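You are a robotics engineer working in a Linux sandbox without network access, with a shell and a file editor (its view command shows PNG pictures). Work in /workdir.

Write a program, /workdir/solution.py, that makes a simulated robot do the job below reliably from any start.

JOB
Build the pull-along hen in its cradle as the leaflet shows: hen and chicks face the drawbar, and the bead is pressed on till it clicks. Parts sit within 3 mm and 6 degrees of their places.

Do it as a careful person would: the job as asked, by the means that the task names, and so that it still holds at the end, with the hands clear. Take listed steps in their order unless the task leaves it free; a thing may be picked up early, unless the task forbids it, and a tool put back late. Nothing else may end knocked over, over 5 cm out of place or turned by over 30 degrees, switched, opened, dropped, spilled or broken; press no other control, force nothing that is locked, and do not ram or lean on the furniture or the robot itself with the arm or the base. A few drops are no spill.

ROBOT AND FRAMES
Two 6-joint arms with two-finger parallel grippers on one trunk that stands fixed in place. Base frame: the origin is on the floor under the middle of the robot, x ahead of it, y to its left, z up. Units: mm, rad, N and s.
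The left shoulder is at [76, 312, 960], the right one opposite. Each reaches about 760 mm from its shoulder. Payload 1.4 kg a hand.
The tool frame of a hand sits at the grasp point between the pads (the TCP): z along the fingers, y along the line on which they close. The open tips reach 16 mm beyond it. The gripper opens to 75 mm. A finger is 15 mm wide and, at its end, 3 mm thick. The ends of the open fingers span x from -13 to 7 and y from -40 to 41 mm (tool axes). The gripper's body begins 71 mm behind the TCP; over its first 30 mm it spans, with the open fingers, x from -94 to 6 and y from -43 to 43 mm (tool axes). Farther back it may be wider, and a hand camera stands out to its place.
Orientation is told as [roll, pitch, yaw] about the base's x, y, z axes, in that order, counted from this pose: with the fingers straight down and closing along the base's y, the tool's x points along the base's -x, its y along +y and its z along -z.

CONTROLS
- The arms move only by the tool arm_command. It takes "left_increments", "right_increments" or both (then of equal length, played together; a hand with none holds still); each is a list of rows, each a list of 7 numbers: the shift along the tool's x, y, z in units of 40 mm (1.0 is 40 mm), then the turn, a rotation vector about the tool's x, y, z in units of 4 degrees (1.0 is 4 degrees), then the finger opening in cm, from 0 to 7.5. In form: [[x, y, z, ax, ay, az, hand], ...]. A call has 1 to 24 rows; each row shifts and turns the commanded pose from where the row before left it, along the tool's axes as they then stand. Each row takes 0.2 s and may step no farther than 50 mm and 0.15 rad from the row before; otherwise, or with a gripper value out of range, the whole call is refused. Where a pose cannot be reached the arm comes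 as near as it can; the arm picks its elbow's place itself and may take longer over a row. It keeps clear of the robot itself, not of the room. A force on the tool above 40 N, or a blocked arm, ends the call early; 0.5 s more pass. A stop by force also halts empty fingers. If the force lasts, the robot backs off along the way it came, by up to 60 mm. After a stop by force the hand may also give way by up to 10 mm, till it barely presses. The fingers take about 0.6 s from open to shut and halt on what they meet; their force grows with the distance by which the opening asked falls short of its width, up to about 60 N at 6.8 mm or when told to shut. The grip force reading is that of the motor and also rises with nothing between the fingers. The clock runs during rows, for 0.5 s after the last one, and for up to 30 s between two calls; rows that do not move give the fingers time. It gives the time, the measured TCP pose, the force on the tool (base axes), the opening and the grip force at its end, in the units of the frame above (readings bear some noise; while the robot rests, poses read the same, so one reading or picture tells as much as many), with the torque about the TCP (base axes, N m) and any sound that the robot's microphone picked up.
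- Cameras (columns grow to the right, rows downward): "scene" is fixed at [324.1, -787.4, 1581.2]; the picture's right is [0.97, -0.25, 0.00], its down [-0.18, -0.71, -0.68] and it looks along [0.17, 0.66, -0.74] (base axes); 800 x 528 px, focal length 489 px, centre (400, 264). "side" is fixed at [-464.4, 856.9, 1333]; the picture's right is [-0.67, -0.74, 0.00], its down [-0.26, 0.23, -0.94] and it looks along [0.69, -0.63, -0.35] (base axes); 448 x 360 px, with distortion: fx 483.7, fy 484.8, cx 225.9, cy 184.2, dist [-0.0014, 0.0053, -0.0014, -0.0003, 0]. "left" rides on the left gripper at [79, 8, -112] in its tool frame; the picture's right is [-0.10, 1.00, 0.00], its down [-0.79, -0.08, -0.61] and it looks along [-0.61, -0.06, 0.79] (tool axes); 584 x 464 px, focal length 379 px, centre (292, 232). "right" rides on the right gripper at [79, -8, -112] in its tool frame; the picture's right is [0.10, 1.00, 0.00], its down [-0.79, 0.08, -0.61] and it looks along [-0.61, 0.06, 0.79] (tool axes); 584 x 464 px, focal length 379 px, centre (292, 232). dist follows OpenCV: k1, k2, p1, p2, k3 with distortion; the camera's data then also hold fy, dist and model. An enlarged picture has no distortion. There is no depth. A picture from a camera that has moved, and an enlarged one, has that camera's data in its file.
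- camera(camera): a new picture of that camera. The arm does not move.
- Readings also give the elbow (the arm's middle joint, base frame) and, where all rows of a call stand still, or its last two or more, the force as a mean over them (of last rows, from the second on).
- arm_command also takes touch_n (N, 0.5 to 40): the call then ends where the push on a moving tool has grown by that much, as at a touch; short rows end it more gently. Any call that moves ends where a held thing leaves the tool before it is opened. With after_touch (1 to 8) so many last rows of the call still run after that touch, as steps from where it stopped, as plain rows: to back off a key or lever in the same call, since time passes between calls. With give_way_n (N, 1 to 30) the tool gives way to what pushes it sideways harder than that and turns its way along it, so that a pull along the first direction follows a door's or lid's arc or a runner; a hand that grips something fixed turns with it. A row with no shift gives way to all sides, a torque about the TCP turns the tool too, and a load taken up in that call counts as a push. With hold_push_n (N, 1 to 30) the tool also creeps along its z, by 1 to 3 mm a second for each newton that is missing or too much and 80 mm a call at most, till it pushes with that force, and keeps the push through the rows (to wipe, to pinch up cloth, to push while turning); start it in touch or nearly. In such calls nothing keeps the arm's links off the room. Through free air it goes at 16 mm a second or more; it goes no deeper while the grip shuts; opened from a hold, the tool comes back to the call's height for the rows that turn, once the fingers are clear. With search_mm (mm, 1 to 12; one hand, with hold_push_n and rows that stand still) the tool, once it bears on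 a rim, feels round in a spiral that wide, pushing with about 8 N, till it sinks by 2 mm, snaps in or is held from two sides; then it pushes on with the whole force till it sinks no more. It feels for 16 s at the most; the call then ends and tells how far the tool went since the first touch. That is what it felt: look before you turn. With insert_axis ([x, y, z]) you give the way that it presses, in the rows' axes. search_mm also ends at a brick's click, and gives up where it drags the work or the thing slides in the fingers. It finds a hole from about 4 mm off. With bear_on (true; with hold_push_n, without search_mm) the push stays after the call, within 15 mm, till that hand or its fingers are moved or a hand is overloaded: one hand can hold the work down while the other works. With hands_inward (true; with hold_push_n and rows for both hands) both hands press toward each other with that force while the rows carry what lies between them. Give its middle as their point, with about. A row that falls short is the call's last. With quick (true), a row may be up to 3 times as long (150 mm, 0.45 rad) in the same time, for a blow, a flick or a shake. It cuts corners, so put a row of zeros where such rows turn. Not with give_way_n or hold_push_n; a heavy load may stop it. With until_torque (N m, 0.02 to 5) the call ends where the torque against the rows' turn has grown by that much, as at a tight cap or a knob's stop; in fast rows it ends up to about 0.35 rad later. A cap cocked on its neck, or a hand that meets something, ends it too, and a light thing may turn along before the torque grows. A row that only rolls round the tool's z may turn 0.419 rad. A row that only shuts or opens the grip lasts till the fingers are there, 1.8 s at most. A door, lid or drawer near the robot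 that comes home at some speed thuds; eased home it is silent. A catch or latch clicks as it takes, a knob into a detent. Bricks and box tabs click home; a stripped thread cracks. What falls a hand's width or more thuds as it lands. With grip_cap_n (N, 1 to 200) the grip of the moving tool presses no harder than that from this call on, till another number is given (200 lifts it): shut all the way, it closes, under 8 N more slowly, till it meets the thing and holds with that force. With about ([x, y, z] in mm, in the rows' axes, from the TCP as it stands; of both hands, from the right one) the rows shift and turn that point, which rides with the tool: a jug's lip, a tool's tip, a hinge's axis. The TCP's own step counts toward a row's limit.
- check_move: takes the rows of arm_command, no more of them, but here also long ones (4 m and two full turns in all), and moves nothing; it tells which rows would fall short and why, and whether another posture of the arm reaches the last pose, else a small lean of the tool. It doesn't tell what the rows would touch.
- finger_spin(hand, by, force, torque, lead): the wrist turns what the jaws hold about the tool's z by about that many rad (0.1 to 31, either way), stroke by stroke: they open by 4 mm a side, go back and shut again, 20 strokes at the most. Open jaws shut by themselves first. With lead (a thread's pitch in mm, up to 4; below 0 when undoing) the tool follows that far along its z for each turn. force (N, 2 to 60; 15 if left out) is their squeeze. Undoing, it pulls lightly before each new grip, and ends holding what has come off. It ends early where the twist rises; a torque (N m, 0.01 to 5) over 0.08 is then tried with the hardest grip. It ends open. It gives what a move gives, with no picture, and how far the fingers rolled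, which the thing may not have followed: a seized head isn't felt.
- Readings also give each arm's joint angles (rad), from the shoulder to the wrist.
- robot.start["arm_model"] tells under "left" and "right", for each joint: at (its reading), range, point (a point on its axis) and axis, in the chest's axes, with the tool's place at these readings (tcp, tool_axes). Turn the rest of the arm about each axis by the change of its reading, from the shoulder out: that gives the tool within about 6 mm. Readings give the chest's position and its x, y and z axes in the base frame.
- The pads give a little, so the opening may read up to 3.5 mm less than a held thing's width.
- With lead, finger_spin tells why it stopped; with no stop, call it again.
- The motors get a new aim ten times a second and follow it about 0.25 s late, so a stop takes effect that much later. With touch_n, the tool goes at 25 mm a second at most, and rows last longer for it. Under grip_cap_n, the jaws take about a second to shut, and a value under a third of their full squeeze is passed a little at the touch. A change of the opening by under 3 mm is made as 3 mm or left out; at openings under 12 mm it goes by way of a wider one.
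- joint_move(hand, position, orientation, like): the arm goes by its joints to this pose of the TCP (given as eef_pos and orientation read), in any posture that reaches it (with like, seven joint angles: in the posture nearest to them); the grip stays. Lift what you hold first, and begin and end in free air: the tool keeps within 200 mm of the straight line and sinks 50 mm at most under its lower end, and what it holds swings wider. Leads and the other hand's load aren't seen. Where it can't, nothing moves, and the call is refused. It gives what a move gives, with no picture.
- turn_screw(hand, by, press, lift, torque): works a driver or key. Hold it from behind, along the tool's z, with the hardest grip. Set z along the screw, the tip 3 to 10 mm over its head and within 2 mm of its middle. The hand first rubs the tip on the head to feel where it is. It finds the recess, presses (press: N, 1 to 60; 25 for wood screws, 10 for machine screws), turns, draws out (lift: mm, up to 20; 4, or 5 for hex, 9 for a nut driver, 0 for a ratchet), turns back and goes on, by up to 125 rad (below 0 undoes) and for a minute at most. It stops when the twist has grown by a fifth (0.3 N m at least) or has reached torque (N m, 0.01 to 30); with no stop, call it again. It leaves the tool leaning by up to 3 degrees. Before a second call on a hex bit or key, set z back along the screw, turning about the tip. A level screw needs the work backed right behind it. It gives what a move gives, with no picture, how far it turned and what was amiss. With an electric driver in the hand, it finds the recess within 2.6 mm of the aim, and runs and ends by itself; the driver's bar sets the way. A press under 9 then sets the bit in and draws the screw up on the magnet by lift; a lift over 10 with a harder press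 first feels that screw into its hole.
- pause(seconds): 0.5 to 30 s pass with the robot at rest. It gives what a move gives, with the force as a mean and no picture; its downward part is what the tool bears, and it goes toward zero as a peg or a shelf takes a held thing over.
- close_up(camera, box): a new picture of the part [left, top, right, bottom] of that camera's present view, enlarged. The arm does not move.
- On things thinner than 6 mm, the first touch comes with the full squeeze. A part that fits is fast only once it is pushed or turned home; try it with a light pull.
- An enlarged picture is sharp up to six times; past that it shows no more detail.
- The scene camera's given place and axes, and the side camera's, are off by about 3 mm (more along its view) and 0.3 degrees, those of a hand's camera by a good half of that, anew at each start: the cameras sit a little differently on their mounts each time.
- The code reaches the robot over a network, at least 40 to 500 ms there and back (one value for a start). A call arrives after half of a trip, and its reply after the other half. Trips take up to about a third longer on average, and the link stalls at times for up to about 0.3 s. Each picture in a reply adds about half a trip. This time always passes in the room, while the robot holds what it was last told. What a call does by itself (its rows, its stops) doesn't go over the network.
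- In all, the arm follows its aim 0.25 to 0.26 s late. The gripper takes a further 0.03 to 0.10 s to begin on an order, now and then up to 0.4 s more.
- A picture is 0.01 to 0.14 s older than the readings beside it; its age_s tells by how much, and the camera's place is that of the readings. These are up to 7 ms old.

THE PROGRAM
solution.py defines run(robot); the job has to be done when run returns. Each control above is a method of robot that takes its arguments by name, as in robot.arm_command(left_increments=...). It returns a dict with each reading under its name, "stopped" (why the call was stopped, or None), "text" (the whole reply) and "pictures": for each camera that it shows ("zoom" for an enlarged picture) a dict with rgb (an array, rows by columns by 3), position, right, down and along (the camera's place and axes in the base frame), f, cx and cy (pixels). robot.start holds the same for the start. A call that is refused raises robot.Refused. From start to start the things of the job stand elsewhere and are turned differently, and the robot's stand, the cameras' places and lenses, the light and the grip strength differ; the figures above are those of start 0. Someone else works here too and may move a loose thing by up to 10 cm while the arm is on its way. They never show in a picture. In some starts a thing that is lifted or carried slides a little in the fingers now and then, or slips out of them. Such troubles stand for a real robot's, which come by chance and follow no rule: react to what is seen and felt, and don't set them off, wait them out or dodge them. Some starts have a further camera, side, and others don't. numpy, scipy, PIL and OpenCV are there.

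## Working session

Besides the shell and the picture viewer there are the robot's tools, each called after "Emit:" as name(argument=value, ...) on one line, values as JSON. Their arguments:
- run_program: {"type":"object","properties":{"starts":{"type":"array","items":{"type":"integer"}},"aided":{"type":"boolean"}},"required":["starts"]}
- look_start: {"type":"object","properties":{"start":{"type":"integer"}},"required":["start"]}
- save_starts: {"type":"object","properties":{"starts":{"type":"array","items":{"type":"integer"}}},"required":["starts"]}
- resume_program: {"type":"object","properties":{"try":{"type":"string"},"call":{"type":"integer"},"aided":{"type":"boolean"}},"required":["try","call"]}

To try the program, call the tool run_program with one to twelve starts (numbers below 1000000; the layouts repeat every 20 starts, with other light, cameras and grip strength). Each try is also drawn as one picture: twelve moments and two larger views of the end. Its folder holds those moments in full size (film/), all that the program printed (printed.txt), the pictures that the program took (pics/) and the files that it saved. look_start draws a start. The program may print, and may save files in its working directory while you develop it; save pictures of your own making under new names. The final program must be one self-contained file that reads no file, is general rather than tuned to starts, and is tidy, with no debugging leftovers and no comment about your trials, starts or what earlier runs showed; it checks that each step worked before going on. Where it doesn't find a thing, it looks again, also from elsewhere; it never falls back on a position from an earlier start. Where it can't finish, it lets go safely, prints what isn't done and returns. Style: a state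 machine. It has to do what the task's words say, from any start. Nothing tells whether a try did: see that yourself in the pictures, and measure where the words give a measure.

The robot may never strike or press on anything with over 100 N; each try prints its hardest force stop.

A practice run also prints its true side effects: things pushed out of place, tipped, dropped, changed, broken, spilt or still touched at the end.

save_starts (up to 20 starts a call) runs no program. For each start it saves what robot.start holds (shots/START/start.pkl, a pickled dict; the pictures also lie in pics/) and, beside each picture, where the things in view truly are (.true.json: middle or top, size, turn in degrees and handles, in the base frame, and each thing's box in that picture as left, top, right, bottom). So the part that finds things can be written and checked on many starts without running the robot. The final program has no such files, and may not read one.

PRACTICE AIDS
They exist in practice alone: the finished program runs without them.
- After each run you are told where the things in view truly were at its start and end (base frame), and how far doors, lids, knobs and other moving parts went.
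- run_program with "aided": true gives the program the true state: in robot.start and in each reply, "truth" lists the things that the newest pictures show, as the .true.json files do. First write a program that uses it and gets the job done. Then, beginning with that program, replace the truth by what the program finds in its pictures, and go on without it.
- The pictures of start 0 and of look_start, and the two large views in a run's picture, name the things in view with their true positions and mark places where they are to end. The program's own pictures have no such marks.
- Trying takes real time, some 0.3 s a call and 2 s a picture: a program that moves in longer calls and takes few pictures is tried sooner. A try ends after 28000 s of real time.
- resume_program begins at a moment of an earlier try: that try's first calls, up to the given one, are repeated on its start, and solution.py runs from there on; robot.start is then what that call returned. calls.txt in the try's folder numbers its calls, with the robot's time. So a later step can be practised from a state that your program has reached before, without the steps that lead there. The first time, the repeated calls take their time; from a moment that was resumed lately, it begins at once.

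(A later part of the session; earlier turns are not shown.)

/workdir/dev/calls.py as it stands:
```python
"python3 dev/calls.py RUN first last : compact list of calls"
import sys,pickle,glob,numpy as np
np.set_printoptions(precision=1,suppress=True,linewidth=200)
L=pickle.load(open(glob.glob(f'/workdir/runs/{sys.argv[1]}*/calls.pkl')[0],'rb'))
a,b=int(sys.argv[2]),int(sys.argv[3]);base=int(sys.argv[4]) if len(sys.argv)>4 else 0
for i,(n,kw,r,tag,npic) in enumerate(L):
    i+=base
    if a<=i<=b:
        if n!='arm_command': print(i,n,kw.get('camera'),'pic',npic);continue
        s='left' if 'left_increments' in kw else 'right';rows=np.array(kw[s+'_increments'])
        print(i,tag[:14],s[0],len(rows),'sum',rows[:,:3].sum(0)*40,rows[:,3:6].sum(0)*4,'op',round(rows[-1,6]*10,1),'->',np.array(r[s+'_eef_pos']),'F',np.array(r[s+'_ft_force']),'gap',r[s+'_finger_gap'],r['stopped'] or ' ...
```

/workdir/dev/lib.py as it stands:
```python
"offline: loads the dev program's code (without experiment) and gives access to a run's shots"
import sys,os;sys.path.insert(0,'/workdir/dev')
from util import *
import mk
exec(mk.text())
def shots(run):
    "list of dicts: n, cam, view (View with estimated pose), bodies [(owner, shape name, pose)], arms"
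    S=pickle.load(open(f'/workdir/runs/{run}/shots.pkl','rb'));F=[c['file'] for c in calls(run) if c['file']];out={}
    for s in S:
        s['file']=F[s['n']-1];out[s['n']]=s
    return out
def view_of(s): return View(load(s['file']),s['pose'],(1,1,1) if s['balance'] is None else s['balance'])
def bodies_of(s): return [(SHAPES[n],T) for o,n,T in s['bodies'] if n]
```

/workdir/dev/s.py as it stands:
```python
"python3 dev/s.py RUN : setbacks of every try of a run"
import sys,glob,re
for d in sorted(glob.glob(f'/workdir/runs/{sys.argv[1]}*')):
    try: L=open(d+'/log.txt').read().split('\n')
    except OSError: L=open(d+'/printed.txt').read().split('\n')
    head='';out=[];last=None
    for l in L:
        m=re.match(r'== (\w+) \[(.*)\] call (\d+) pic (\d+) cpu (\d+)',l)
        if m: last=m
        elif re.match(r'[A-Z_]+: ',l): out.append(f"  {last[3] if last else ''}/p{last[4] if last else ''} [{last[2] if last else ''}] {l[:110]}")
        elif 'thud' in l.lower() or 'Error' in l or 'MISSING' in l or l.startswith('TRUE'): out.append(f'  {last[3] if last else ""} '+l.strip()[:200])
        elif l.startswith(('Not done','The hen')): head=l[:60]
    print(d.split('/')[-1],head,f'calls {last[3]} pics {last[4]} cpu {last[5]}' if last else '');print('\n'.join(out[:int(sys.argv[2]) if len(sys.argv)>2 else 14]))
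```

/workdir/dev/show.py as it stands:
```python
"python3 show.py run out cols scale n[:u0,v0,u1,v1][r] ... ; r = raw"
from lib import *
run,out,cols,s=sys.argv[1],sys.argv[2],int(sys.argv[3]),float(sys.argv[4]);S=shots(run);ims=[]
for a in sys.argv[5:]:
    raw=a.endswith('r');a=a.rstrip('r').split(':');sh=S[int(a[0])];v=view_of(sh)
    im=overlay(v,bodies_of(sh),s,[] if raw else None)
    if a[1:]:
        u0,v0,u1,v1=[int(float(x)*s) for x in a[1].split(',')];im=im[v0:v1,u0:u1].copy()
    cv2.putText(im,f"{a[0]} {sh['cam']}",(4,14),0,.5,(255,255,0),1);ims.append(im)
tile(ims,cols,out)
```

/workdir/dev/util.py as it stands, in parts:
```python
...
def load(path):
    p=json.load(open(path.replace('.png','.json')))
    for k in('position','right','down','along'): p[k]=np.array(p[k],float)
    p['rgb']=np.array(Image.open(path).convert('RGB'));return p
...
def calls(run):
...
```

Emit:
run_program(starts=[34,31,50,76,20,22,23,27,28,32], aided=true)

```text
start 34: the program ran to its end; ended at 966 s after 634 calls; force stops 0; side effects: none; picture: runs/056_start34/film.png
truly, at the start (base frame, mm): red wheel middle [602.0, 293.0, 773.0], turned -74.0 degrees; walnut linchpin middle [523.0, 297.0, 763.0], turned -74.0 degrees; red wheel middle [628.0, 203.0, 773.0], turned -74.0 degrees; walnut linchpin middle [536.0, 251.0, 763.0], turned -74.0 degrees; red wheel middle [669.0, 312.0, 773.0], turned -74.0 degrees; walnut linchpin middle [549.0, 205.0, 763.0], turned -74.0 degrees; red wheel middle [695.0, 222.0, 773.0], turned -74.0 degrees; walnut linchpin middle [562.0, 158.0, 763.0], turned -74.0 degrees; walnut drawbar middle [370.0, 274.0, 745.0], turned -68.0 degrees; wooden hen middle [628.0, -418.0, 816.0], turned -78.0 degrees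; walnut wing middle [481.0, -445.0, 764.0], turned -78.0 degrees; walnut wing middle [496.0, -520.0, 764.0], turned -78.0 degrees; red comb middle [468.0, -381.0, 768.0], turned -78.0 degrees; teal tail feather middle [540.0, -360.0, 786.0], turned -78.0 degrees; orange tail feather middle [555.0, -432.0, 784.0], turned -78.0 degrees; blue tail feather middle [569.0, -504.0, 776.0], turned -78.0 degrees
truly, at the end (base frame, mm): red wheel middle [508.0, -208.0, 785.0], turned -90.0 degrees; walnut linchpin middle [488.0, 8.0, 790.0], turned -77.0 degrees; red wheel middle [590.0, -208.0, 785.0], turned -90.0 degrees; walnut linchpin middle [611.0, 9.0, 790.0], turned -66.0 degrees; red wheel middle [590.0, 9.0, 785.0], turned -90.0 degrees; walnut linchpin middle [488.0, -208.0, 791.0], turned -128.0 degrees; red wheel middle [507.0, 8.0, 785.0], turned -90.0 degrees; walnut linchpin middle [611.0, -208.0, 791.0], turned -113.0 degrees; walnut drawbar middle [549.0, 75.0, 802.0], turned -90.0 degrees; wooden hen middle [732.0, -288.0, 767.0], turned -59.0 degrees; walnut wing middle [481.0, -445.0, 764.0], turned -78.0 degrees; walnut wing middle [496.0, -520.0, 764.0], turned -78.0 degrees; red comb middle [467.0, -381.0, 768.0], turned -78.0 degrees; teal tail feather middle [540.0, -360.0, 786.0], turned -78.0 degrees; orange tail feather middle [554.0, -432.0, 784.0], turned -78.0 degrees; blue tail feather middle [569.0, -504.0, 776.0], turned -78.0 degrees

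start 31: the program ran to its end; ended at 1844 s after 1135 calls; force stops 0; side effects: none; picture: runs/056_start31/film.png
truly, at the start (base frame, mm): red wheel middle [634.0, 327.0, 773.0], turned -97.0 degrees; walnut linchpin middle [563.0, 361.0, 763.0], turned -97.0 degrees; red wheel middle [623.0, 234.0, 773.0], turned -97.0 degrees; walnut linchpin middle [557.0, 313.0, 763.0], turned -97.0 degrees; red wheel middle [704.0, 318.0, 773.0], turned -97.0 degrees; walnut linchpin middle [551.0, 266.0, 763.0], turned -97.0 degrees; red wheel middle [692.0, 225.0, 773.0], turned -97.0 degrees; walnut linchpin middle [545.0, 218.0, 763.0], turned -97.0 degrees; walnut drawbar middle [474.0, 223.0, 745.0], turned -76.0 degrees; wooden hen middle [612.0, -488.0, 816.0], turned -100.0 degrees; walnut wing middle [465.0, -458.0, 764.0], turned -100.0 degrees; walnut wing middle [451.0, -533.0, 764.0], turned -100.0 degrees; red comb middle [477.0, -393.0, 768.0], turned -100.0 degrees; teal tail feather middle [552.0, -401.0, 786.0], turned -100.0 degrees; orange tail feather middle [539.0, -473.0, 784.0], turned -100.0 degrees; blue tail feather middle [525.0, -546.0, 776.0], turned -100.0 degrees
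truly, at the end (base frame, mm): red wheel middle [507.0, -207.0, 785.0], turned -90.0 degrees; walnut linchpin middle [487.0, -207.0, 790.0], turned -112.0 degrees; red wheel middle [590.0, -208.0, 785.0], turned -90.0 degrees; walnut linchpin middle [488.0, 8.0, 791.0], turned -102.0 degrees; red wheel middle [507.0, 9.0, 785.0], turned -90.0 degrees; walnut linchpin middle [612.0, 9.0, 791.0], turned -90.0 degrees; red wheel middle [591.0, 8.0, 785.0], turned -90.0 degrees; walnut linchpin middle [611.0, -208.0, 791.0], turned -167.0 degrees; walnut drawbar middle [550.0, 74.0, 802.0], turned -89.0 degrees; wooden hen middle [550.0, -27.0, 850.0], turned -90.0 degrees; walnut wing middle [533.0, -31.0, 843.0], turned -90.0 degrees; walnut wing middle [565.0, -31.0, 843.0], turned -90.0 degrees; red comb middle [550.0, 6.0, 924.0], turned -90.0 degrees; teal tail feather middle [549.0, -46.0, 898.0], turned -90.0 degrees; orange tail feather middle [549.0, -69.0, 896.0], turned -90.0 degrees; blue tail feather middle [549.0, -93.0, 888.0], turned -90.0 degrees

start 50: the program ran to its end; ended at 1446 s after 1017 calls; force stops 0; side effects: none; picture: runs/056_start50/film.png
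truly, at the start (base frame, mm): red wheel middle [565.0, 250.0, 773.0], turned -86.0 degrees; walnut linchpin middle [488.0, 269.0, 763.0], turned -86.0 degrees; red wheel middle [572.0, 156.0, 773.0], turned -86.0 degrees; walnut linchpin middle [492.0, 221.0, 763.0], turned -86.0 degrees; red wheel middle [635.0, 255.0, 773.0], turned -86.0 degrees; walnut linchpin middle [495.0, 173.0, 763.0], turned -86.0 degrees; red wheel middle [642.0, 161.0, 773.0], turned -86.0 degrees; walnut linchpin middle [499.0, 125.0, 763.0], turned -86.0 degrees; walnut drawbar middle [397.0, 293.0, 745.0], turned -100.0 degrees; wooden hen middle [621.0, -499.0, 816.0], turned -118.0 degrees; walnut wing middle [491.0, -425.0, 764.0], turned -118.0 degrees; walnut wing middle [455.0, -492.0, 764.0], turned -118.0 degrees; red comb middle [522.0, -367.0, 768.0], turned -118.0 degrees; teal tail feather middle [591.0, -398.0, 786.0], turned -118.0 degrees; orange tail feather middle [556.0, -462.0, 784.0], turned -118.0 degrees; blue tail feather middle [521.0, -527.0, 776.0], turned -118.0 degrees
truly, at the end (base frame, mm): red wheel middle [509.0, -207.0, 785.0], turned -90.0 degrees; walnut linchpin middle [489.0, 8.0, 791.0], turned -78.0 degrees; red wheel middle [591.0, -208.0, 785.0], turned -90.0 degrees; walnut linchpin middle [612.0, 8.0, 790.0], turned -77.0 degrees; red wheel middle [592.0, 8.0, 785.0], turned -90.0 degrees; walnut linchpin middle [488.0, -207.0, 791.0], turned -138.0 degrees; red wheel middle [509.0, 9.0, 785.0], turned -90.0 degrees; walnut linchpin middle [612.0, -208.0, 791.0], turned -126.0 degrees; walnut drawbar middle [551.0, 74.0, 802.0], turned -90.0 degrees; wooden hen middle [550.0, -27.0, 850.0], turned -90.0 degrees; walnut wing middle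 [535.0, -31.0, 843.0], turned -90.0 degrees; walnut wing middle [566.0, -31.0, 843.0], turned -90.0 degrees; red comb middle [550.0, 6.0, 924.0], turned -90.0 degrees; teal tail feather middle [551.0, -45.0, 898.0], turned -90.0 degrees; orange tail feather middle [551.0, -68.0, 896.0], turned -90.0 degrees; blue tail feather middle [551.0, -92.0, 888.0], turned -90.0 degrees

start 76: the program ran to its end; ended at 1902 s after 1165 calls; force stops 0; side effects: none; picture: runs/056_start76/film.png
truly, at the start (base frame, mm): red wheel middle [591.0, 338.0, 773.0], turned -94.0 degrees; walnut linchpin middle [518.0, 369.0, 763.0], turned -94.0 degrees; red wheel middle [584.0, 245.0, 773.0], turned -94.0 degrees; walnut linchpin middle [515.0, 321.0, 763.0], turned -94.0 degrees; red wheel middle [661.0, 333.0, 773.0], turned -94.0 degrees; walnut linchpin middle [511.0, 274.0, 763.0], turned -94.0 degrees; red wheel middle [654.0, 239.0, 773.0], turned -94.0 degrees; walnut linchpin middle [507.0, 226.0, 763.0], turned -94.0 degrees; walnut drawbar middle [405.0, 251.0, 745.0], turned -81.0 degrees; wooden hen middle [632.0, -495.0, 816.0], turned -108.0 degrees; walnut wing middle [490.0, -446.0, 764.0], turned -108.0 degrees; walnut wing middle [467.0, -519.0, 764.0], turned -108.0 degrees; red comb middle [510.0, -384.0, 768.0], turned -108.0 degrees; teal tail feather middle [583.0, -401.0, 786.0], turned -108.0 degrees; orange tail feather middle [561.0, -471.0, 784.0], turned -108.0 degrees; blue tail feather middle [538.0, -541.0, 776.0], turned -108.0 degrees
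truly, at the end (base frame, mm): red wheel middle [508.0, -207.0, 785.0], turned -91.0 degrees; walnut linchpin middle [487.0, -207.0, 790.0], turned -126.0 degrees; red wheel middle [592.0, 8.0, 785.0], turned -91.0 degrees; walnut linchpin middle [490.0, 8.0, 790.0], turned -90.0 degrees; red wheel middle [510.0, 9.0, 785.0], turned -91.0 degrees; walnut linchpin middle [614.0, 7.0, 790.0], turned -90.0 degrees; red wheel middle [590.0, -208.0, 785.0], turned -91.0 degrees; walnut linchpin middle [611.0, -209.0, 791.0], turned -136.0 degrees; walnut drawbar middle [552.0, 75.0, 802.0], turned -90.0 degrees; wooden hen middle [550.0, -27.0, 850.0], turned -90.0 degrees; walnut wing middle [534.0, -31.0, 843.0], turned -90.0 degrees; walnut wing middle [566.0, -32.0, 843.0], turned -90.0 degrees; red comb middle [551.0, 6.0, 924.0], turned -90.0 degrees; teal tail feather middle [550.0, -46.0, 898.0], turned -90.0 degrees; orange tail feather middle [550.0, -69.0, 896.0], turned -90.0 degrees; blue tail feather middle [550.0, -93.0, 888.0], turned -90.0 degrees

start 20: the program ran to its end; ended at 1620 s after 1087 calls; force stops 0; side effects: none; picture: runs/056_start20/film.png
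truly, at the start (base frame, mm): red wheel middle [576.0, 337.0, 773.0], turned -71.0 degrees; walnut linchpin middle [497.0, 337.0, 763.0], turned -71.0 degrees; red wheel middle [606.0, 248.0, 773.0], turned -71.0 degrees; walnut linchpin middle [512.0, 291.0, 763.0], turned -71.0 degrees; red wheel middle [642.0, 359.0, 773.0], turned -71.0 degrees; walnut linchpin middle [527.0, 246.0, 763.0], turned -71.0 degrees; red wheel middle [672.0, 270.0, 773.0], turned -71.0 degrees; walnut linchpin middle [543.0, 200.0, 763.0], turned -71.0 degrees; walnut drawbar middle [389.0, 251.0, 745.0], turned -100.0 degrees; wooden hen middle [636.0, -454.0, 816.0], turned -99.0 degrees; walnut wing middle [488.0, -427.0, 764.0], turned -99.0 degrees; walnut wing middle [477.0, -503.0, 764.0], turned -99.0 degrees; red comb middle [499.0, -362.0, 768.0], turned -99.0 degrees; teal tail feather middle [574.0, -368.0, 786.0], turned -99.0 degrees; orange tail feather middle [562.0, -441.0, 784.0], turned -99.0 degrees; blue tail feather middle [551.0, -513.0, 776.0], turned -99.0 degrees
truly, at the end (base frame, mm): red wheel middle [508.0, -208.0, 785.0], turned -90.0 degrees; walnut linchpin middle [487.0, -208.0, 790.0], turned -89.0 degrees; red wheel middle [590.0, -208.0, 785.0], turned 90.0 degrees; walnut linchpin middle [487.0, 8.0, 791.0], turned -65.0 degrees; red wheel middle [590.0, 8.0, 785.0], turned -90.0 degrees; walnut linchpin middle [611.0, 8.0, 790.0], turned -66.0 degrees; red wheel middle [508.0, 8.0, 785.0], turned -90.0 degrees; walnut linchpin middle [611.0, -208.0, 791.0], turned -111.0 degrees; walnut drawbar middle [549.0, 74.0, 802.0], turned -90.0 degrees; wooden hen middle [549.0, -27.0, 850.0], turned -90.0 degrees; walnut wing middle [534.0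, -31.0, 843.0], turned -90.0 degrees; walnut wing middle [565.0, -31.0, 843.0], turned -90.0 degrees; red comb middle [549.0, 6.0, 924.0], turned -90.0 degrees; teal tail feather middle [549.0, -45.0, 898.0], turned -93.0 degrees; orange tail feather middle [549.0, -69.0, 896.0], turned -90.0 degrees; blue tail feather middle [549.0, -93.0, 888.0], turned -90.0 degrees

start 22: the program ran to its end; ended at 2230 s after 1232 calls; force stops 0; side effects: none; picture: runs/056_start22/film.png
truly, at the start (base frame, mm): red wheel middle [633.0, 326.0, 773.0], turned -89.0 degrees; walnut linchpin middle [558.0, 349.0, 763.0], turned -89.0 degrees; red wheel middle [636.0, 232.0, 773.0], turned -89.0 degrees; walnut linchpin middle [559.0, 301.0, 763.0], turned -89.0 degrees; red wheel middle [703.0, 328.0, 773.0], turned -89.0 degrees; walnut linchpin middle [560.0, 253.0, 763.0], turned -89.0 degrees; red wheel middle [706.0, 234.0, 773.0], turned -89.0 degrees; walnut linchpin middle [561.0, 205.0, 763.0], turned -89.0 degrees; walnut drawbar middle [451.0, 236.0, 745.0], turned -91.0 degrees; wooden hen middle [633.0, -471.0, 816.0], turned -94.0 degrees; walnut wing middle [483.0, -458.0, 764.0], turned -94.0 degrees; walnut wing middle [478.0, -534.0, 764.0], turned -94.0 degrees; red comb middle [488.0, -392.0, 768.0], turned -94.0 degrees; teal tail feather middle [563.0, -391.0, 786.0], turned -94.0 degrees; orange tail feather middle [558.0, -464.0, 784.0], turned -94.0 degrees; blue tail feather middle [553.0, -538.0, 776.0], turned -94.0 degrees
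truly, at the end (base frame, mm): red wheel middle [509.0, -207.0, 785.0], turned -90.0 degrees; walnut linchpin middle [611.0, 8.0, 790.0], turned -89.0 degrees; red wheel middle [591.0, -207.0, 785.0], turned -90.0 degrees; walnut linchpin middle [487.0, -207.0, 790.0], turned -101.0 degrees; red wheel middle [591.0, 9.0, 785.0], turned -90.0 degrees; walnut linchpin middle [488.0, 8.0, 791.0], turned -89.0 degrees; red wheel middle [508.0, 9.0, 785.0], turned -90.0 degrees; walnut linchpin middle [612.0, -207.0, 790.0], turned -113.0 degrees; walnut drawbar middle [549.0, 75.0, 802.0], turned -90.0 degrees; wooden hen middle [549.0, -27.0, 850.0], turned -90.0 degrees; walnut wing middle [565.0, -31.0, 843.0], turned -90.0 degrees; walnut wing middle [534.0, -31.0, 843.0], turned -90.0 degrees; red comb middle [549.0, 6.0, 924.0], turned -90.0 degrees; teal tail feather middle [549.0, -45.0, 898.0], turned -90.0 degrees; orange tail feather middle [549.0, -68.0, 896.0], turned -90.0 degrees; blue tail feather middle [549.0, -92.0, 888.0], turned -90.0 degrees

start 23: the program ran to its end; ended at 1781 s after 1097 calls; force stops 1, the hardest at 40 N; side effects: none; picture: runs/056_start23/film.png
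truly, at the start (base frame, mm): red wheel middle [578.0, 312.0, 773.0], turned -109.0 degrees; walnut linchpin middle [515.0, 360.0, 763.0], turned -109.0 degrees; red wheel middle [547.0, 224.0, 773.0], turned -109.0 degrees; walnut linchpin middle [499.0, 315.0, 763.0], turned -109.0 degrees; red wheel middle [644.0, 290.0, 773.0], turned -109.0 degrees; walnut linchpin middle [484.0, 270.0, 763.0], turned -109.0 degrees; red wheel middle [613.0, 201.0, 773.0], turned -109.0 degrees; walnut linchpin middle [468.0, 224.0, 763.0], turned -109.0 degrees; walnut drawbar middle [371.0, 292.0, 745.0], turned -59.0 degrees; wooden hen middle [683.0, -490.0, 816.0], turned -105.0 degrees; walnut wing middle [539.0, -449.0, 764.0], turned -105.0 degrees; walnut wing middle [520.0, -523.0, 764.0], turned -105.0 degrees; red comb middle [555.0, -385.0, 768.0], turned -105.0 degrees; teal tail feather middle [629.0, -399.0, 786.0], turned -105.0 degrees; orange tail feather middle [611.0, -469.0, 784.0], turned -105.0 degrees; blue tail feather middle [592.0, -541.0, 776.0], turned -105.0 degrees
truly, at the end (base frame, mm): red wheel middle [510.0, -208.0, 785.0], turned -90.0 degrees; walnut linchpin middle [489.0, -208.0, 790.0], turned -136.0 degrees; red wheel middle [590.0, 9.0, 785.0], turned -90.0 degrees; walnut linchpin middle [487.0, 8.0, 790.0], turned -113.0 degrees; red wheel middle [507.0, 8.0, 785.0], turned -90.0 degrees; walnut linchpin middle [611.0, 9.0, 790.0], turned -102.0 degrees; red wheel middle [592.0, -207.0, 785.0], turned -90.0 degrees; walnut linchpin middle [613.0, -208.0, 791.0], turned -157.0 degrees; walnut drawbar middle [549.0, 74.0, 802.0], turned -89.0 degrees; wooden hen middle [550.0, -27.0, 850.0], turned -89.0 degrees; walnut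 wing middle [565.0, -31.0, 843.0], turned -89.0 degrees; walnut wing middle [534.0, -31.0, 843.0], turned -89.0 degrees; red comb middle [549.0, 6.0, 924.0], turned -89.0 degrees; teal tail feather middle [550.0, -45.0, 898.0], turned -89.0 degrees; orange tail feather middle [550.0, -69.0, 896.0], turned -89.0 degrees; blue tail feather middle [551.0, -93.0, 888.0], turned -89.0 degrees

start 27: the program ran to its end; ended at 1665 s after 1060 calls; force stops 0; side effects: none; picture: runs/056_start27/film.png
truly, at the start (base frame, mm): red wheel middle [545.0, 254.0, 773.0], turned -86.0 degrees; walnut linchpin middle [469.0, 274.0, 763.0], turned -86.0 degrees; red wheel middle [552.0, 160.0, 773.0], turned -86.0 degrees; walnut linchpin middle [472.0, 226.0, 763.0], turned -86.0 degrees; red wheel middle [615.0, 258.0, 773.0], turned -86.0 degrees; walnut linchpin middle [475.0, 178.0, 763.0], turned -86.0 degrees; red wheel middle [621.0, 165.0, 773.0], turned -86.0 degrees; walnut linchpin middle [478.0, 130.0, 763.0], turned -86.0 degrees; walnut drawbar middle [386.0, 309.0, 745.0], turned -70.0 degrees; wooden hen middle [626.0, -484.0, 816.0], turned -89.0 degrees; walnut wing middle [476.0, -482.0, 764.0], turned -89.0 degrees; walnut wing middle [477.0, -558.0, 764.0], turned -89.0 degrees; red comb middle [475.0, -416.0, 768.0], turned -89.0 degrees; teal tail feather middle [550.0, -410.0, 786.0], turned -89.0 degrees; orange tail feather middle [551.0, -483.0, 784.0], turned -89.0 degrees; blue tail feather middle [552.0, -557.0, 776.0], turned -89.0 degrees
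truly, at the end (base frame, mm): red wheel middle [508.0, -207.0, 785.0], turned -90.0 degrees; walnut linchpin middle [489.0, 8.0, 790.0], turned -78.0 degrees; red wheel middle [591.0, -208.0, 785.0], turned -90.0 degrees; walnut linchpin middle [613.0, 8.0, 790.0], turned -77.0 degrees; red wheel middle [592.0, 8.0, 785.0], turned -90.0 degrees; walnut linchpin middle [488.0, -207.0, 791.0], turned -138.0 degrees; red wheel middle [509.0, 9.0, 785.0], turned -90.0 degrees; walnut linchpin middle [612.0, -208.0, 790.0], turned -137.0 degrees; walnut drawbar middle [550.0, 75.0, 802.0], turned -90.0 degrees; wooden hen middle [551.0, -27.0, 850.0], turned -90.0 degrees; walnut wing middle [567.0, -31.0, 843.0], turned -90.0 degrees; walnut wing middle [535.0, -31.0, 843.0], turned -90.0 degrees; red comb middle [550.0, 6.0, 924.0], turned -90.0 degrees; teal tail feather middle [550.0, -45.0, 898.0], turned -90.0 degrees; orange tail feather middle [551.0, -68.0, 896.0], turned -90.0 degrees; blue tail feather middle [551.0, -93.0, 888.0], turned -90.0 degrees

start 28: the program ran to its end; ended at 1894 s after 1361 calls; force stops 0; side effects: none; picture: runs/056_start28/film.png
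truly, at the start (base frame, mm): red wheel middle [647.0, 275.0, 773.0], turned -76.0 degrees; walnut linchpin middle [568.0, 281.0, 763.0], turned -76.0 degrees; red wheel middle [670.0, 184.0, 773.0], turned -76.0 degrees; walnut linchpin middle [580.0, 235.0, 763.0], turned -76.0 degrees; red wheel middle [714.0, 292.0, 773.0], turned -76.0 degrees; walnut linchpin middle [591.0, 188.0, 763.0], turned -76.0 degrees; red wheel middle [738.0, 201.0, 773.0], turned -76.0 degrees; walnut linchpin middle [603.0, 141.0, 763.0], turned -76.0 degrees; walnut drawbar middle [462.0, 344.0, 745.0], turned -121.0 degrees; wooden hen middle [598.0, -393.0, 816.0], turned -83.0 degrees; walnut wing middle [448.0, -407.0, 764.0], turned -83.0 degrees; walnut wing middle [457.0, -483.0, 764.0], turned -83.0 degrees; red comb middle [441.0, -342.0, 768.0], turned -83.0 degrees; teal tail feather middle [514.0, -327.0, 786.0], turned -83.0 degrees; orange tail feather middle [523.0, -400.0, 784.0], turned -83.0 degrees; blue tail feather middle [531.0, -473.0, 776.0], turned -83.0 degrees
truly, at the end (base frame, mm): red wheel middle [510.0, -209.0, 785.0], turned -90.0 degrees; walnut linchpin middle [611.0, 8.0, 790.0], turned -78.0 degrees; red wheel middle [592.0, -208.0, 785.0], turned -90.0 degrees; walnut linchpin middle [489.0, -209.0, 791.0], turned -79.0 degrees; red wheel middle [591.0, 8.0, 785.0], turned -90.0 degrees; walnut linchpin middle [614.0, -208.0, 790.0], turned -91.0 degrees; red wheel middle [507.0, 7.0, 785.0], turned -90.0 degrees; walnut linchpin middle [487.0, 7.0, 791.0], turned -66.0 degrees; walnut drawbar middle [549.0, 74.0, 802.0], turned -90.0 degrees; wooden hen middle [549.0, -28.0, 850.0], turned -89.0 degrees; walnut wing middle [565.0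, -31.0, 843.0], turned -89.0 degrees; walnut wing middle [533.0, -32.0, 843.0], turned -87.0 degrees; red comb middle [549.0, 5.0, 924.0], turned -89.0 degrees; teal tail feather middle [550.0, -46.0, 898.0], turned -89.0 degrees; orange tail feather middle [550.0, -69.0, 896.0], turned -90.0 degrees; blue tail feather middle [551.0, -93.0, 888.0], turned -89.0 degrees

start 32: the program ran to its end; ended at 1656 s after 1115 calls; force stops 0; side effects: none; picture: runs/056_start32/film.png
truly, at the start (base frame, mm): red wheel middle [648.0, 319.0, 773.0], turned -104.0 degrees; walnut linchpin middle [581.0, 361.0, 763.0], turned -104.0 degrees; red wheel middle [626.0, 228.0, 773.0], turned -104.0 degrees; walnut linchpin middle [570.0, 314.0, 763.0], turned -104.0 degrees; red wheel middle [716.0, 302.0, 773.0], turned -104.0 degrees; walnut linchpin middle [558.0, 268.0, 763.0], turned -104.0 degrees; red wheel middle [694.0, 211.0, 773.0], turned -104.0 degrees; walnut linchpin middle [547.0, 221.0, 763.0], turned -104.0 degrees; walnut drawbar middle [469.0, 339.0, 745.0], turned -99.0 degrees; wooden hen middle [614.0, -511.0, 816.0], turned -115.0 degrees; walnut wing middle [479.0, -445.0, 764.0], turned -115.0 degrees; walnut wing middle [447.0, -513.0, 764.0], turned -115.0 degrees; red comb middle [507.0, -385.0, 768.0], turned -115.0 degrees; teal tail feather middle [577.0, -411.0, 786.0], turned -115.0 degrees; orange tail feather middle [546.0, -478.0, 784.0], turned -115.0 degrees; blue tail feather middle [515.0, -544.0, 776.0], turned -115.0 degrees
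truly, at the end (base frame, mm): red wheel middle [509.0, -208.0, 785.0], turned -90.0 degrees; walnut linchpin middle [488.0, -207.0, 790.0], turned -125.0 degrees; red wheel middle [591.0, -208.0, 785.0], turned -90.0 degrees; walnut linchpin middle [612.0, 8.0, 790.0], turned -103.0 degrees; red wheel middle [509.0, 9.0, 785.0], turned -90.0 degrees; walnut linchpin middle [612.0, -208.0, 790.0], turned -138.0 degrees; red wheel middle [592.0, 9.0, 785.0], turned -90.0 degrees; walnut linchpin middle [489.0, 9.0, 790.0], turned -102.0 degrees; walnut drawbar middle [551.0, 75.0, 802.0], turned -90.0 degrees; wooden hen middle [550.0, -27.0, 850.0], turned -89.0 degrees; walnut wing middle [566.0, -31.0, 843.0], turned -89.0 degrees; walnut wing middle [535.0, -31.0, 843.0], turned -89.0 degrees; red comb middle [550.0, 6.0, 924.0], turned -89.0 degrees; teal tail feather middle [551.0, -45.0, 898.0], turned -85.0 degrees; orange tail feather middle [551.0, -68.0, 896.0], turned -88.0 degrees; blue tail feather middle [551.0, -93.0, 888.0], turned -89.0 degrees
```

```bash
cd /workdir; for d in runs/056_*; do python3 dev/s.py $(basename $d) | grep -v " found \[" | grep . | cut -c1-170; done
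```

```text
056_start20 The hen is built. calls 1085 pics 375 cpu 305
  31/p15 [rear right wheel] APPROACH: the left arm was stopped: stopped in row 8 (left hand): the held thing left the tool; the commanded 
  846/p268 [teal feather] REACH: the right arm was stopped: stopped in row 14 (right hand): the held thing left the tool; the commanded 
056_start22 The hen is built. calls 1230 pics 429 cpu 365
  262/p95 [front left wheel] CHECK: the front left wheel does not sit well
056_start23 The hen is built. calls 1095 pics 367 cpu 314
  631/p192 [right wing] RELEASE: the left arm was stopped: stopped in row 2 (right hand): the force on the tool passed its limit at 40
056_start27 The hen is built. calls 1058 pics 377 cpu 312
056_start28 The hen is built. calls 1359 pics 494 cpu 394
  141/p52 [rear left wheel] CHECK: the rear left wheel does not sit well
056_start31 The hen is built. calls 1133 pics 425 cpu 303
  552/p177 [bead] REACH: the bead is not where it was
056_start32 The hen is built. calls 1113 pics 391 cpu 330
  875/p280 [teal feather] GRASP: the teal is not where it was
056_start34 Not done: hen, right wing, left wing, blue feather, orange f calls 634 pics 204 cpu 145
  143/p50 [rear left wheel] CHECK: the rear left wheel does not sit well
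  629/p202 [hen] APPROACH: the right arm was stopped: stopped in row 7 (right hand): the held thing left the tool; the commande
  634/p204 [hen] CHOOSE: there is no way to bring the hen
  634/p204 [hen] CHOOSE: there is no way to bring the hen
  634/p204 [hen] CHOOSE: there is no way to bring the hen
056_start50 The hen is built. calls 1015 pics 374 cpu 309
056_start76 The hen is built. calls 1163 pics 403 cpu 317
  915/p290 [teal feather] REACH: the teal is not where it was
  920/p292 [teal feather] REACH: the teal is not where it was
```

```bash
cd /workdir; dev/v 056_start34 612 634 'hen' | cut -c1-170 | tail -32; python3 dev/calls.py 056_start34 624 634 | cut -c1-330; echo; dev/v 056_start20 28 60 | cut -c1-150 | head -24; dev/v 056_start20 838 880 | cut -c1-150 | head -30
```

```text
= choose 616 p199
 -> hen right cost 2.3 grip w 49.1 dir [0.8 0 -0.5]
= reach 616 p199
 #200 right hen exp 149 cnt 149 sup 0.90 sure 0.90 det 0.76 d [-0.1 0.1 0.1 -0.1 -0.1 -0.2] sd [0.5 0.2 0.1] 
= grasp 620 p200
 #201 right hen exp 192 cnt 172 sup 0.91 sure 0.91 det 0.78 d [0.1 -0.1 -0.1 0.1 0.3 0.1] sd [0.4 0.1 0.1] 
 #202 right hen exp 220 cnt 201 sup 0.89 sure 0.89 det 0.76 d [1.1 1.1 0.5 0.2 -0.6 0.3] sd [0.4 0.1 0] 
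 in hand [0.4 -0.2 0.6 0.2 0.6 -0.1] gap 48.2 width 49.1
= route 629 p202
 -> hen right cost 0.8 put hen [0 0 0 0 0 0]
= approach 629 p202
APPROACH: the right arm was stopped: stopped in row 7 (right hand): the held thing left the tool; the commanded pose is now the measured one
= recover 632 p202
= search 632 p202
 #203 scene hen exp 248 cnt 15 sup 0.06 sure 0.06 det 0.10 d [-0.1 0 0 0.1 -1.5 0] sd [0.5 0.6 0.7] 
 #203 scene hen exp 248 cnt 49 sup 0.21 sure 0.21 det 0.17 d [11.8 0.3 -1.9 -1.0 3.5 -5.0] sd [0.5 1.8 3.0] 
 #204 scene hen exp 314 cnt 307 sup 0.98 sure 0.98 det 0.94 d [-5.4 -4.1 1.9 -4.8 4.3 -11.6] sd [1.4 1.3 0.3] wide
 #204 scene hen exp 307 cnt 307 sup 0.98 sure 0.98 det 0.95 d [-6.8 0.2 0 0.4 4.9 -11.5] sd [1.4 1.2 0.3] wide
 #204 scene hen exp 299 cnt 65 sup 0.21 sure 0.21 det 0.18 d [3.2 0.9 11.6 -0.3 0.6 4.3] sd [2.3 1.6 0.4] wide
 #204 scene hen exp 277 cnt 74 sup 0.27 sure 0.27 det 0.23 d [-0.3 3.0 12.2 -0.7 0.7 2.4] sd [2.4 1.5 0.4] wide
 #204 scene hen exp 292 cnt 155 sup 0.53 sure 0.53 det 0.55 d [-2.3 8.2 1.0 -0.4 -5.3 -11.0] sd [1.8 1.6 0.4] wide
= choose 634 p204
CHOOSE: there is no way to bring the hen
= recover 634 p204
= choose 634 p204
CHOOSE: there is no way to bring the hen
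= recover 634 p204
= choose 634 p204
CHOOSE: there is no way to bring the hen
= recover 634 p204
Not done: hen, right wing, left wing, blue feather, orange feather, teal feather, comb, first chick, second chick, third chick

624 grasp hen r 4 sum [-3.   3.2  9.4] [-0.4 -0.5 -0.3] op 59.1 -> [ 610.3 -377.6  873.7] F [-4.3  0.3  0.6] gap 59.0 
625 grasp hen r 2 sum [ 2.2 -1.7  2.8] [0.1 0.4 0.3] op 59.1 -> [ 613.1 -379.7  871.4] F [-4.7  0.3  0.3] gap 59.0 
626 grasp hen r 1 sum [0. 0. 0.] [0. 0. 0.] op 0.0 -> [ 613.  -380.2  871.3] F [1.8 0.2 1.1] gap 48.5 
627 grasp hen r 2 sum [0. 0. 0.] [0. 0. 0.] op 0.0 -> [ 613.  -380.2  871.3] F [ 2.1 -0.8  0.8] gap 48.5 
628 grasp hen r 6 sum [-19.1 -10.6 -13.3] [ 0.4 -0.4 -0.1] op 0.0 -> [ 610.9 -379.7  889.6] F [ 4.3 -0.6 -2.2] gap 48.2 
629 camera right pic 202
630 approach hen l 24 sum [ 511.3 -220.4 -116.1] [  11.8    0.5 -138. ] op 29.8 -> [265.  465.3 995.8] F [ 2.3  1.4 -0.2] gap 30.0 
631 approach hen l 2 sum [ 7.7  0.6 -0.6] [-0.  -0.  -2.7] op 29.8 -> [257.1 465.2 996.5] F [2.8 1.8 1.5] gap 30.0 
632 approach hen r 19 sum [ -95.2  336.1 -131.4] [8.7 2.1 9.7] op 0.0 -> [ 646.6 -261.5  928.9] F [-0.6  1.1  0.2] gap 0.0 stopped in row 7 (right hand): the held thing left the tool; the commanded pose is now the measured one
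633 close_up scene pic 203
634 close_up scene pic 204

= route 31 p15
 -> rear right wheel left cost 9.3 put front left wheel PERCH [0 0 0 -12. 0 0]
= approach 31 p15
APPROACH: the left arm was stopped: stopped in row 8 (left hand): the held thing left the tool; the commanded pose is now the measured one
= recover 32 p15
= search 32 p15
= choose 34 p17
 -> rear right wheel left cost 13.2 grip w 55.8 dir [0.7 -0.1 -0.5]
= reach 34 p17
= grasp 38 p18
 in hand [-0.9 0.2 0 0.3 0 0] gap 54.9 width 55.8
= route 47 p20
 -> rear right wheel left cost 11.6 put rear left wheel PERCH [0 0 0 -144. 0 0]
= approach 47 p20
 watch [-43.1 7.2 17.1 0.4 0.5 0.2] hold [0 0.1 0.2 0 0 0] ch [-0.1 0.1 0]
= line_up 54 p22
 watch [-37.3 -0.7 0.5 0.1 0 -0.1] hold [0 0.1 0.3 0 0 0] ch [-0.1 0.1 0]
= enter 57 p24
 advance F 0 -> [-28.3 -0.4 -0.7 0 0.1 0] read [-3.4 4.2 3.4]
 watch [-28.4 -0.2 -0.6 0 0.1 -0.1] hold [0 0.2 0.4 0.1 0 0] ch [-0.1 0 0]
= route 846 p268
 -> teal feather left cost 16.9 grip w 16.0 dir [0.9 -0.1 0.3] MEET
= reach 846 p268
REACH: the right arm was stopped: stopped in row 14 (right hand): the held thing left the tool; the commanded pose is now the measured one
= recover 847 p268
= search 847 p268
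= choose 856 p273
 -> teal feather right cost 12.5 grip w 15.7 dir [0 0 -1.]
= reach 856 p273
= grasp 862 p274
 in hand [0.4 0.1 0 0 -0.2 1.9] gap 14.6 width 15.7
= route 872 p276
 -> teal feather left cost 8.3 grip w 9.8 dir [-1. 0 0] MEET
= reach 872 p276
= grasp 879 p278
 in hand [-1.1 -0.1 0 0 0 0.5] gap 9.3 width 9.8
```

```bash
cd /workdir; ls runs/056_start34/film | tail -5; cd dev; python3 show.py 056_start34 /tmp/a.png 2 0.8 203 204; python3 - <<'E'
import pickle
C=pickle.load(open('/workdir/runs/056_start34/calls.pkl','rb'))
print([t for t in C[-1][2]['truth'] if 'hen' in t['name']])
print(C[629][2]['text'][-700:])
E
```

```text
07_412s.png
08_582s.png
09_757s.png
10_841s.png
11_966s.png
[{'name': 'wooden hen', 'centre': [732.0, -288.0, 767.0], 'size': [132.0, 50.0, 138.0], 'yaw': -59.0, 'tilt': 95, 'foot_top_z': [723.0, 810.0]}]
taken
```

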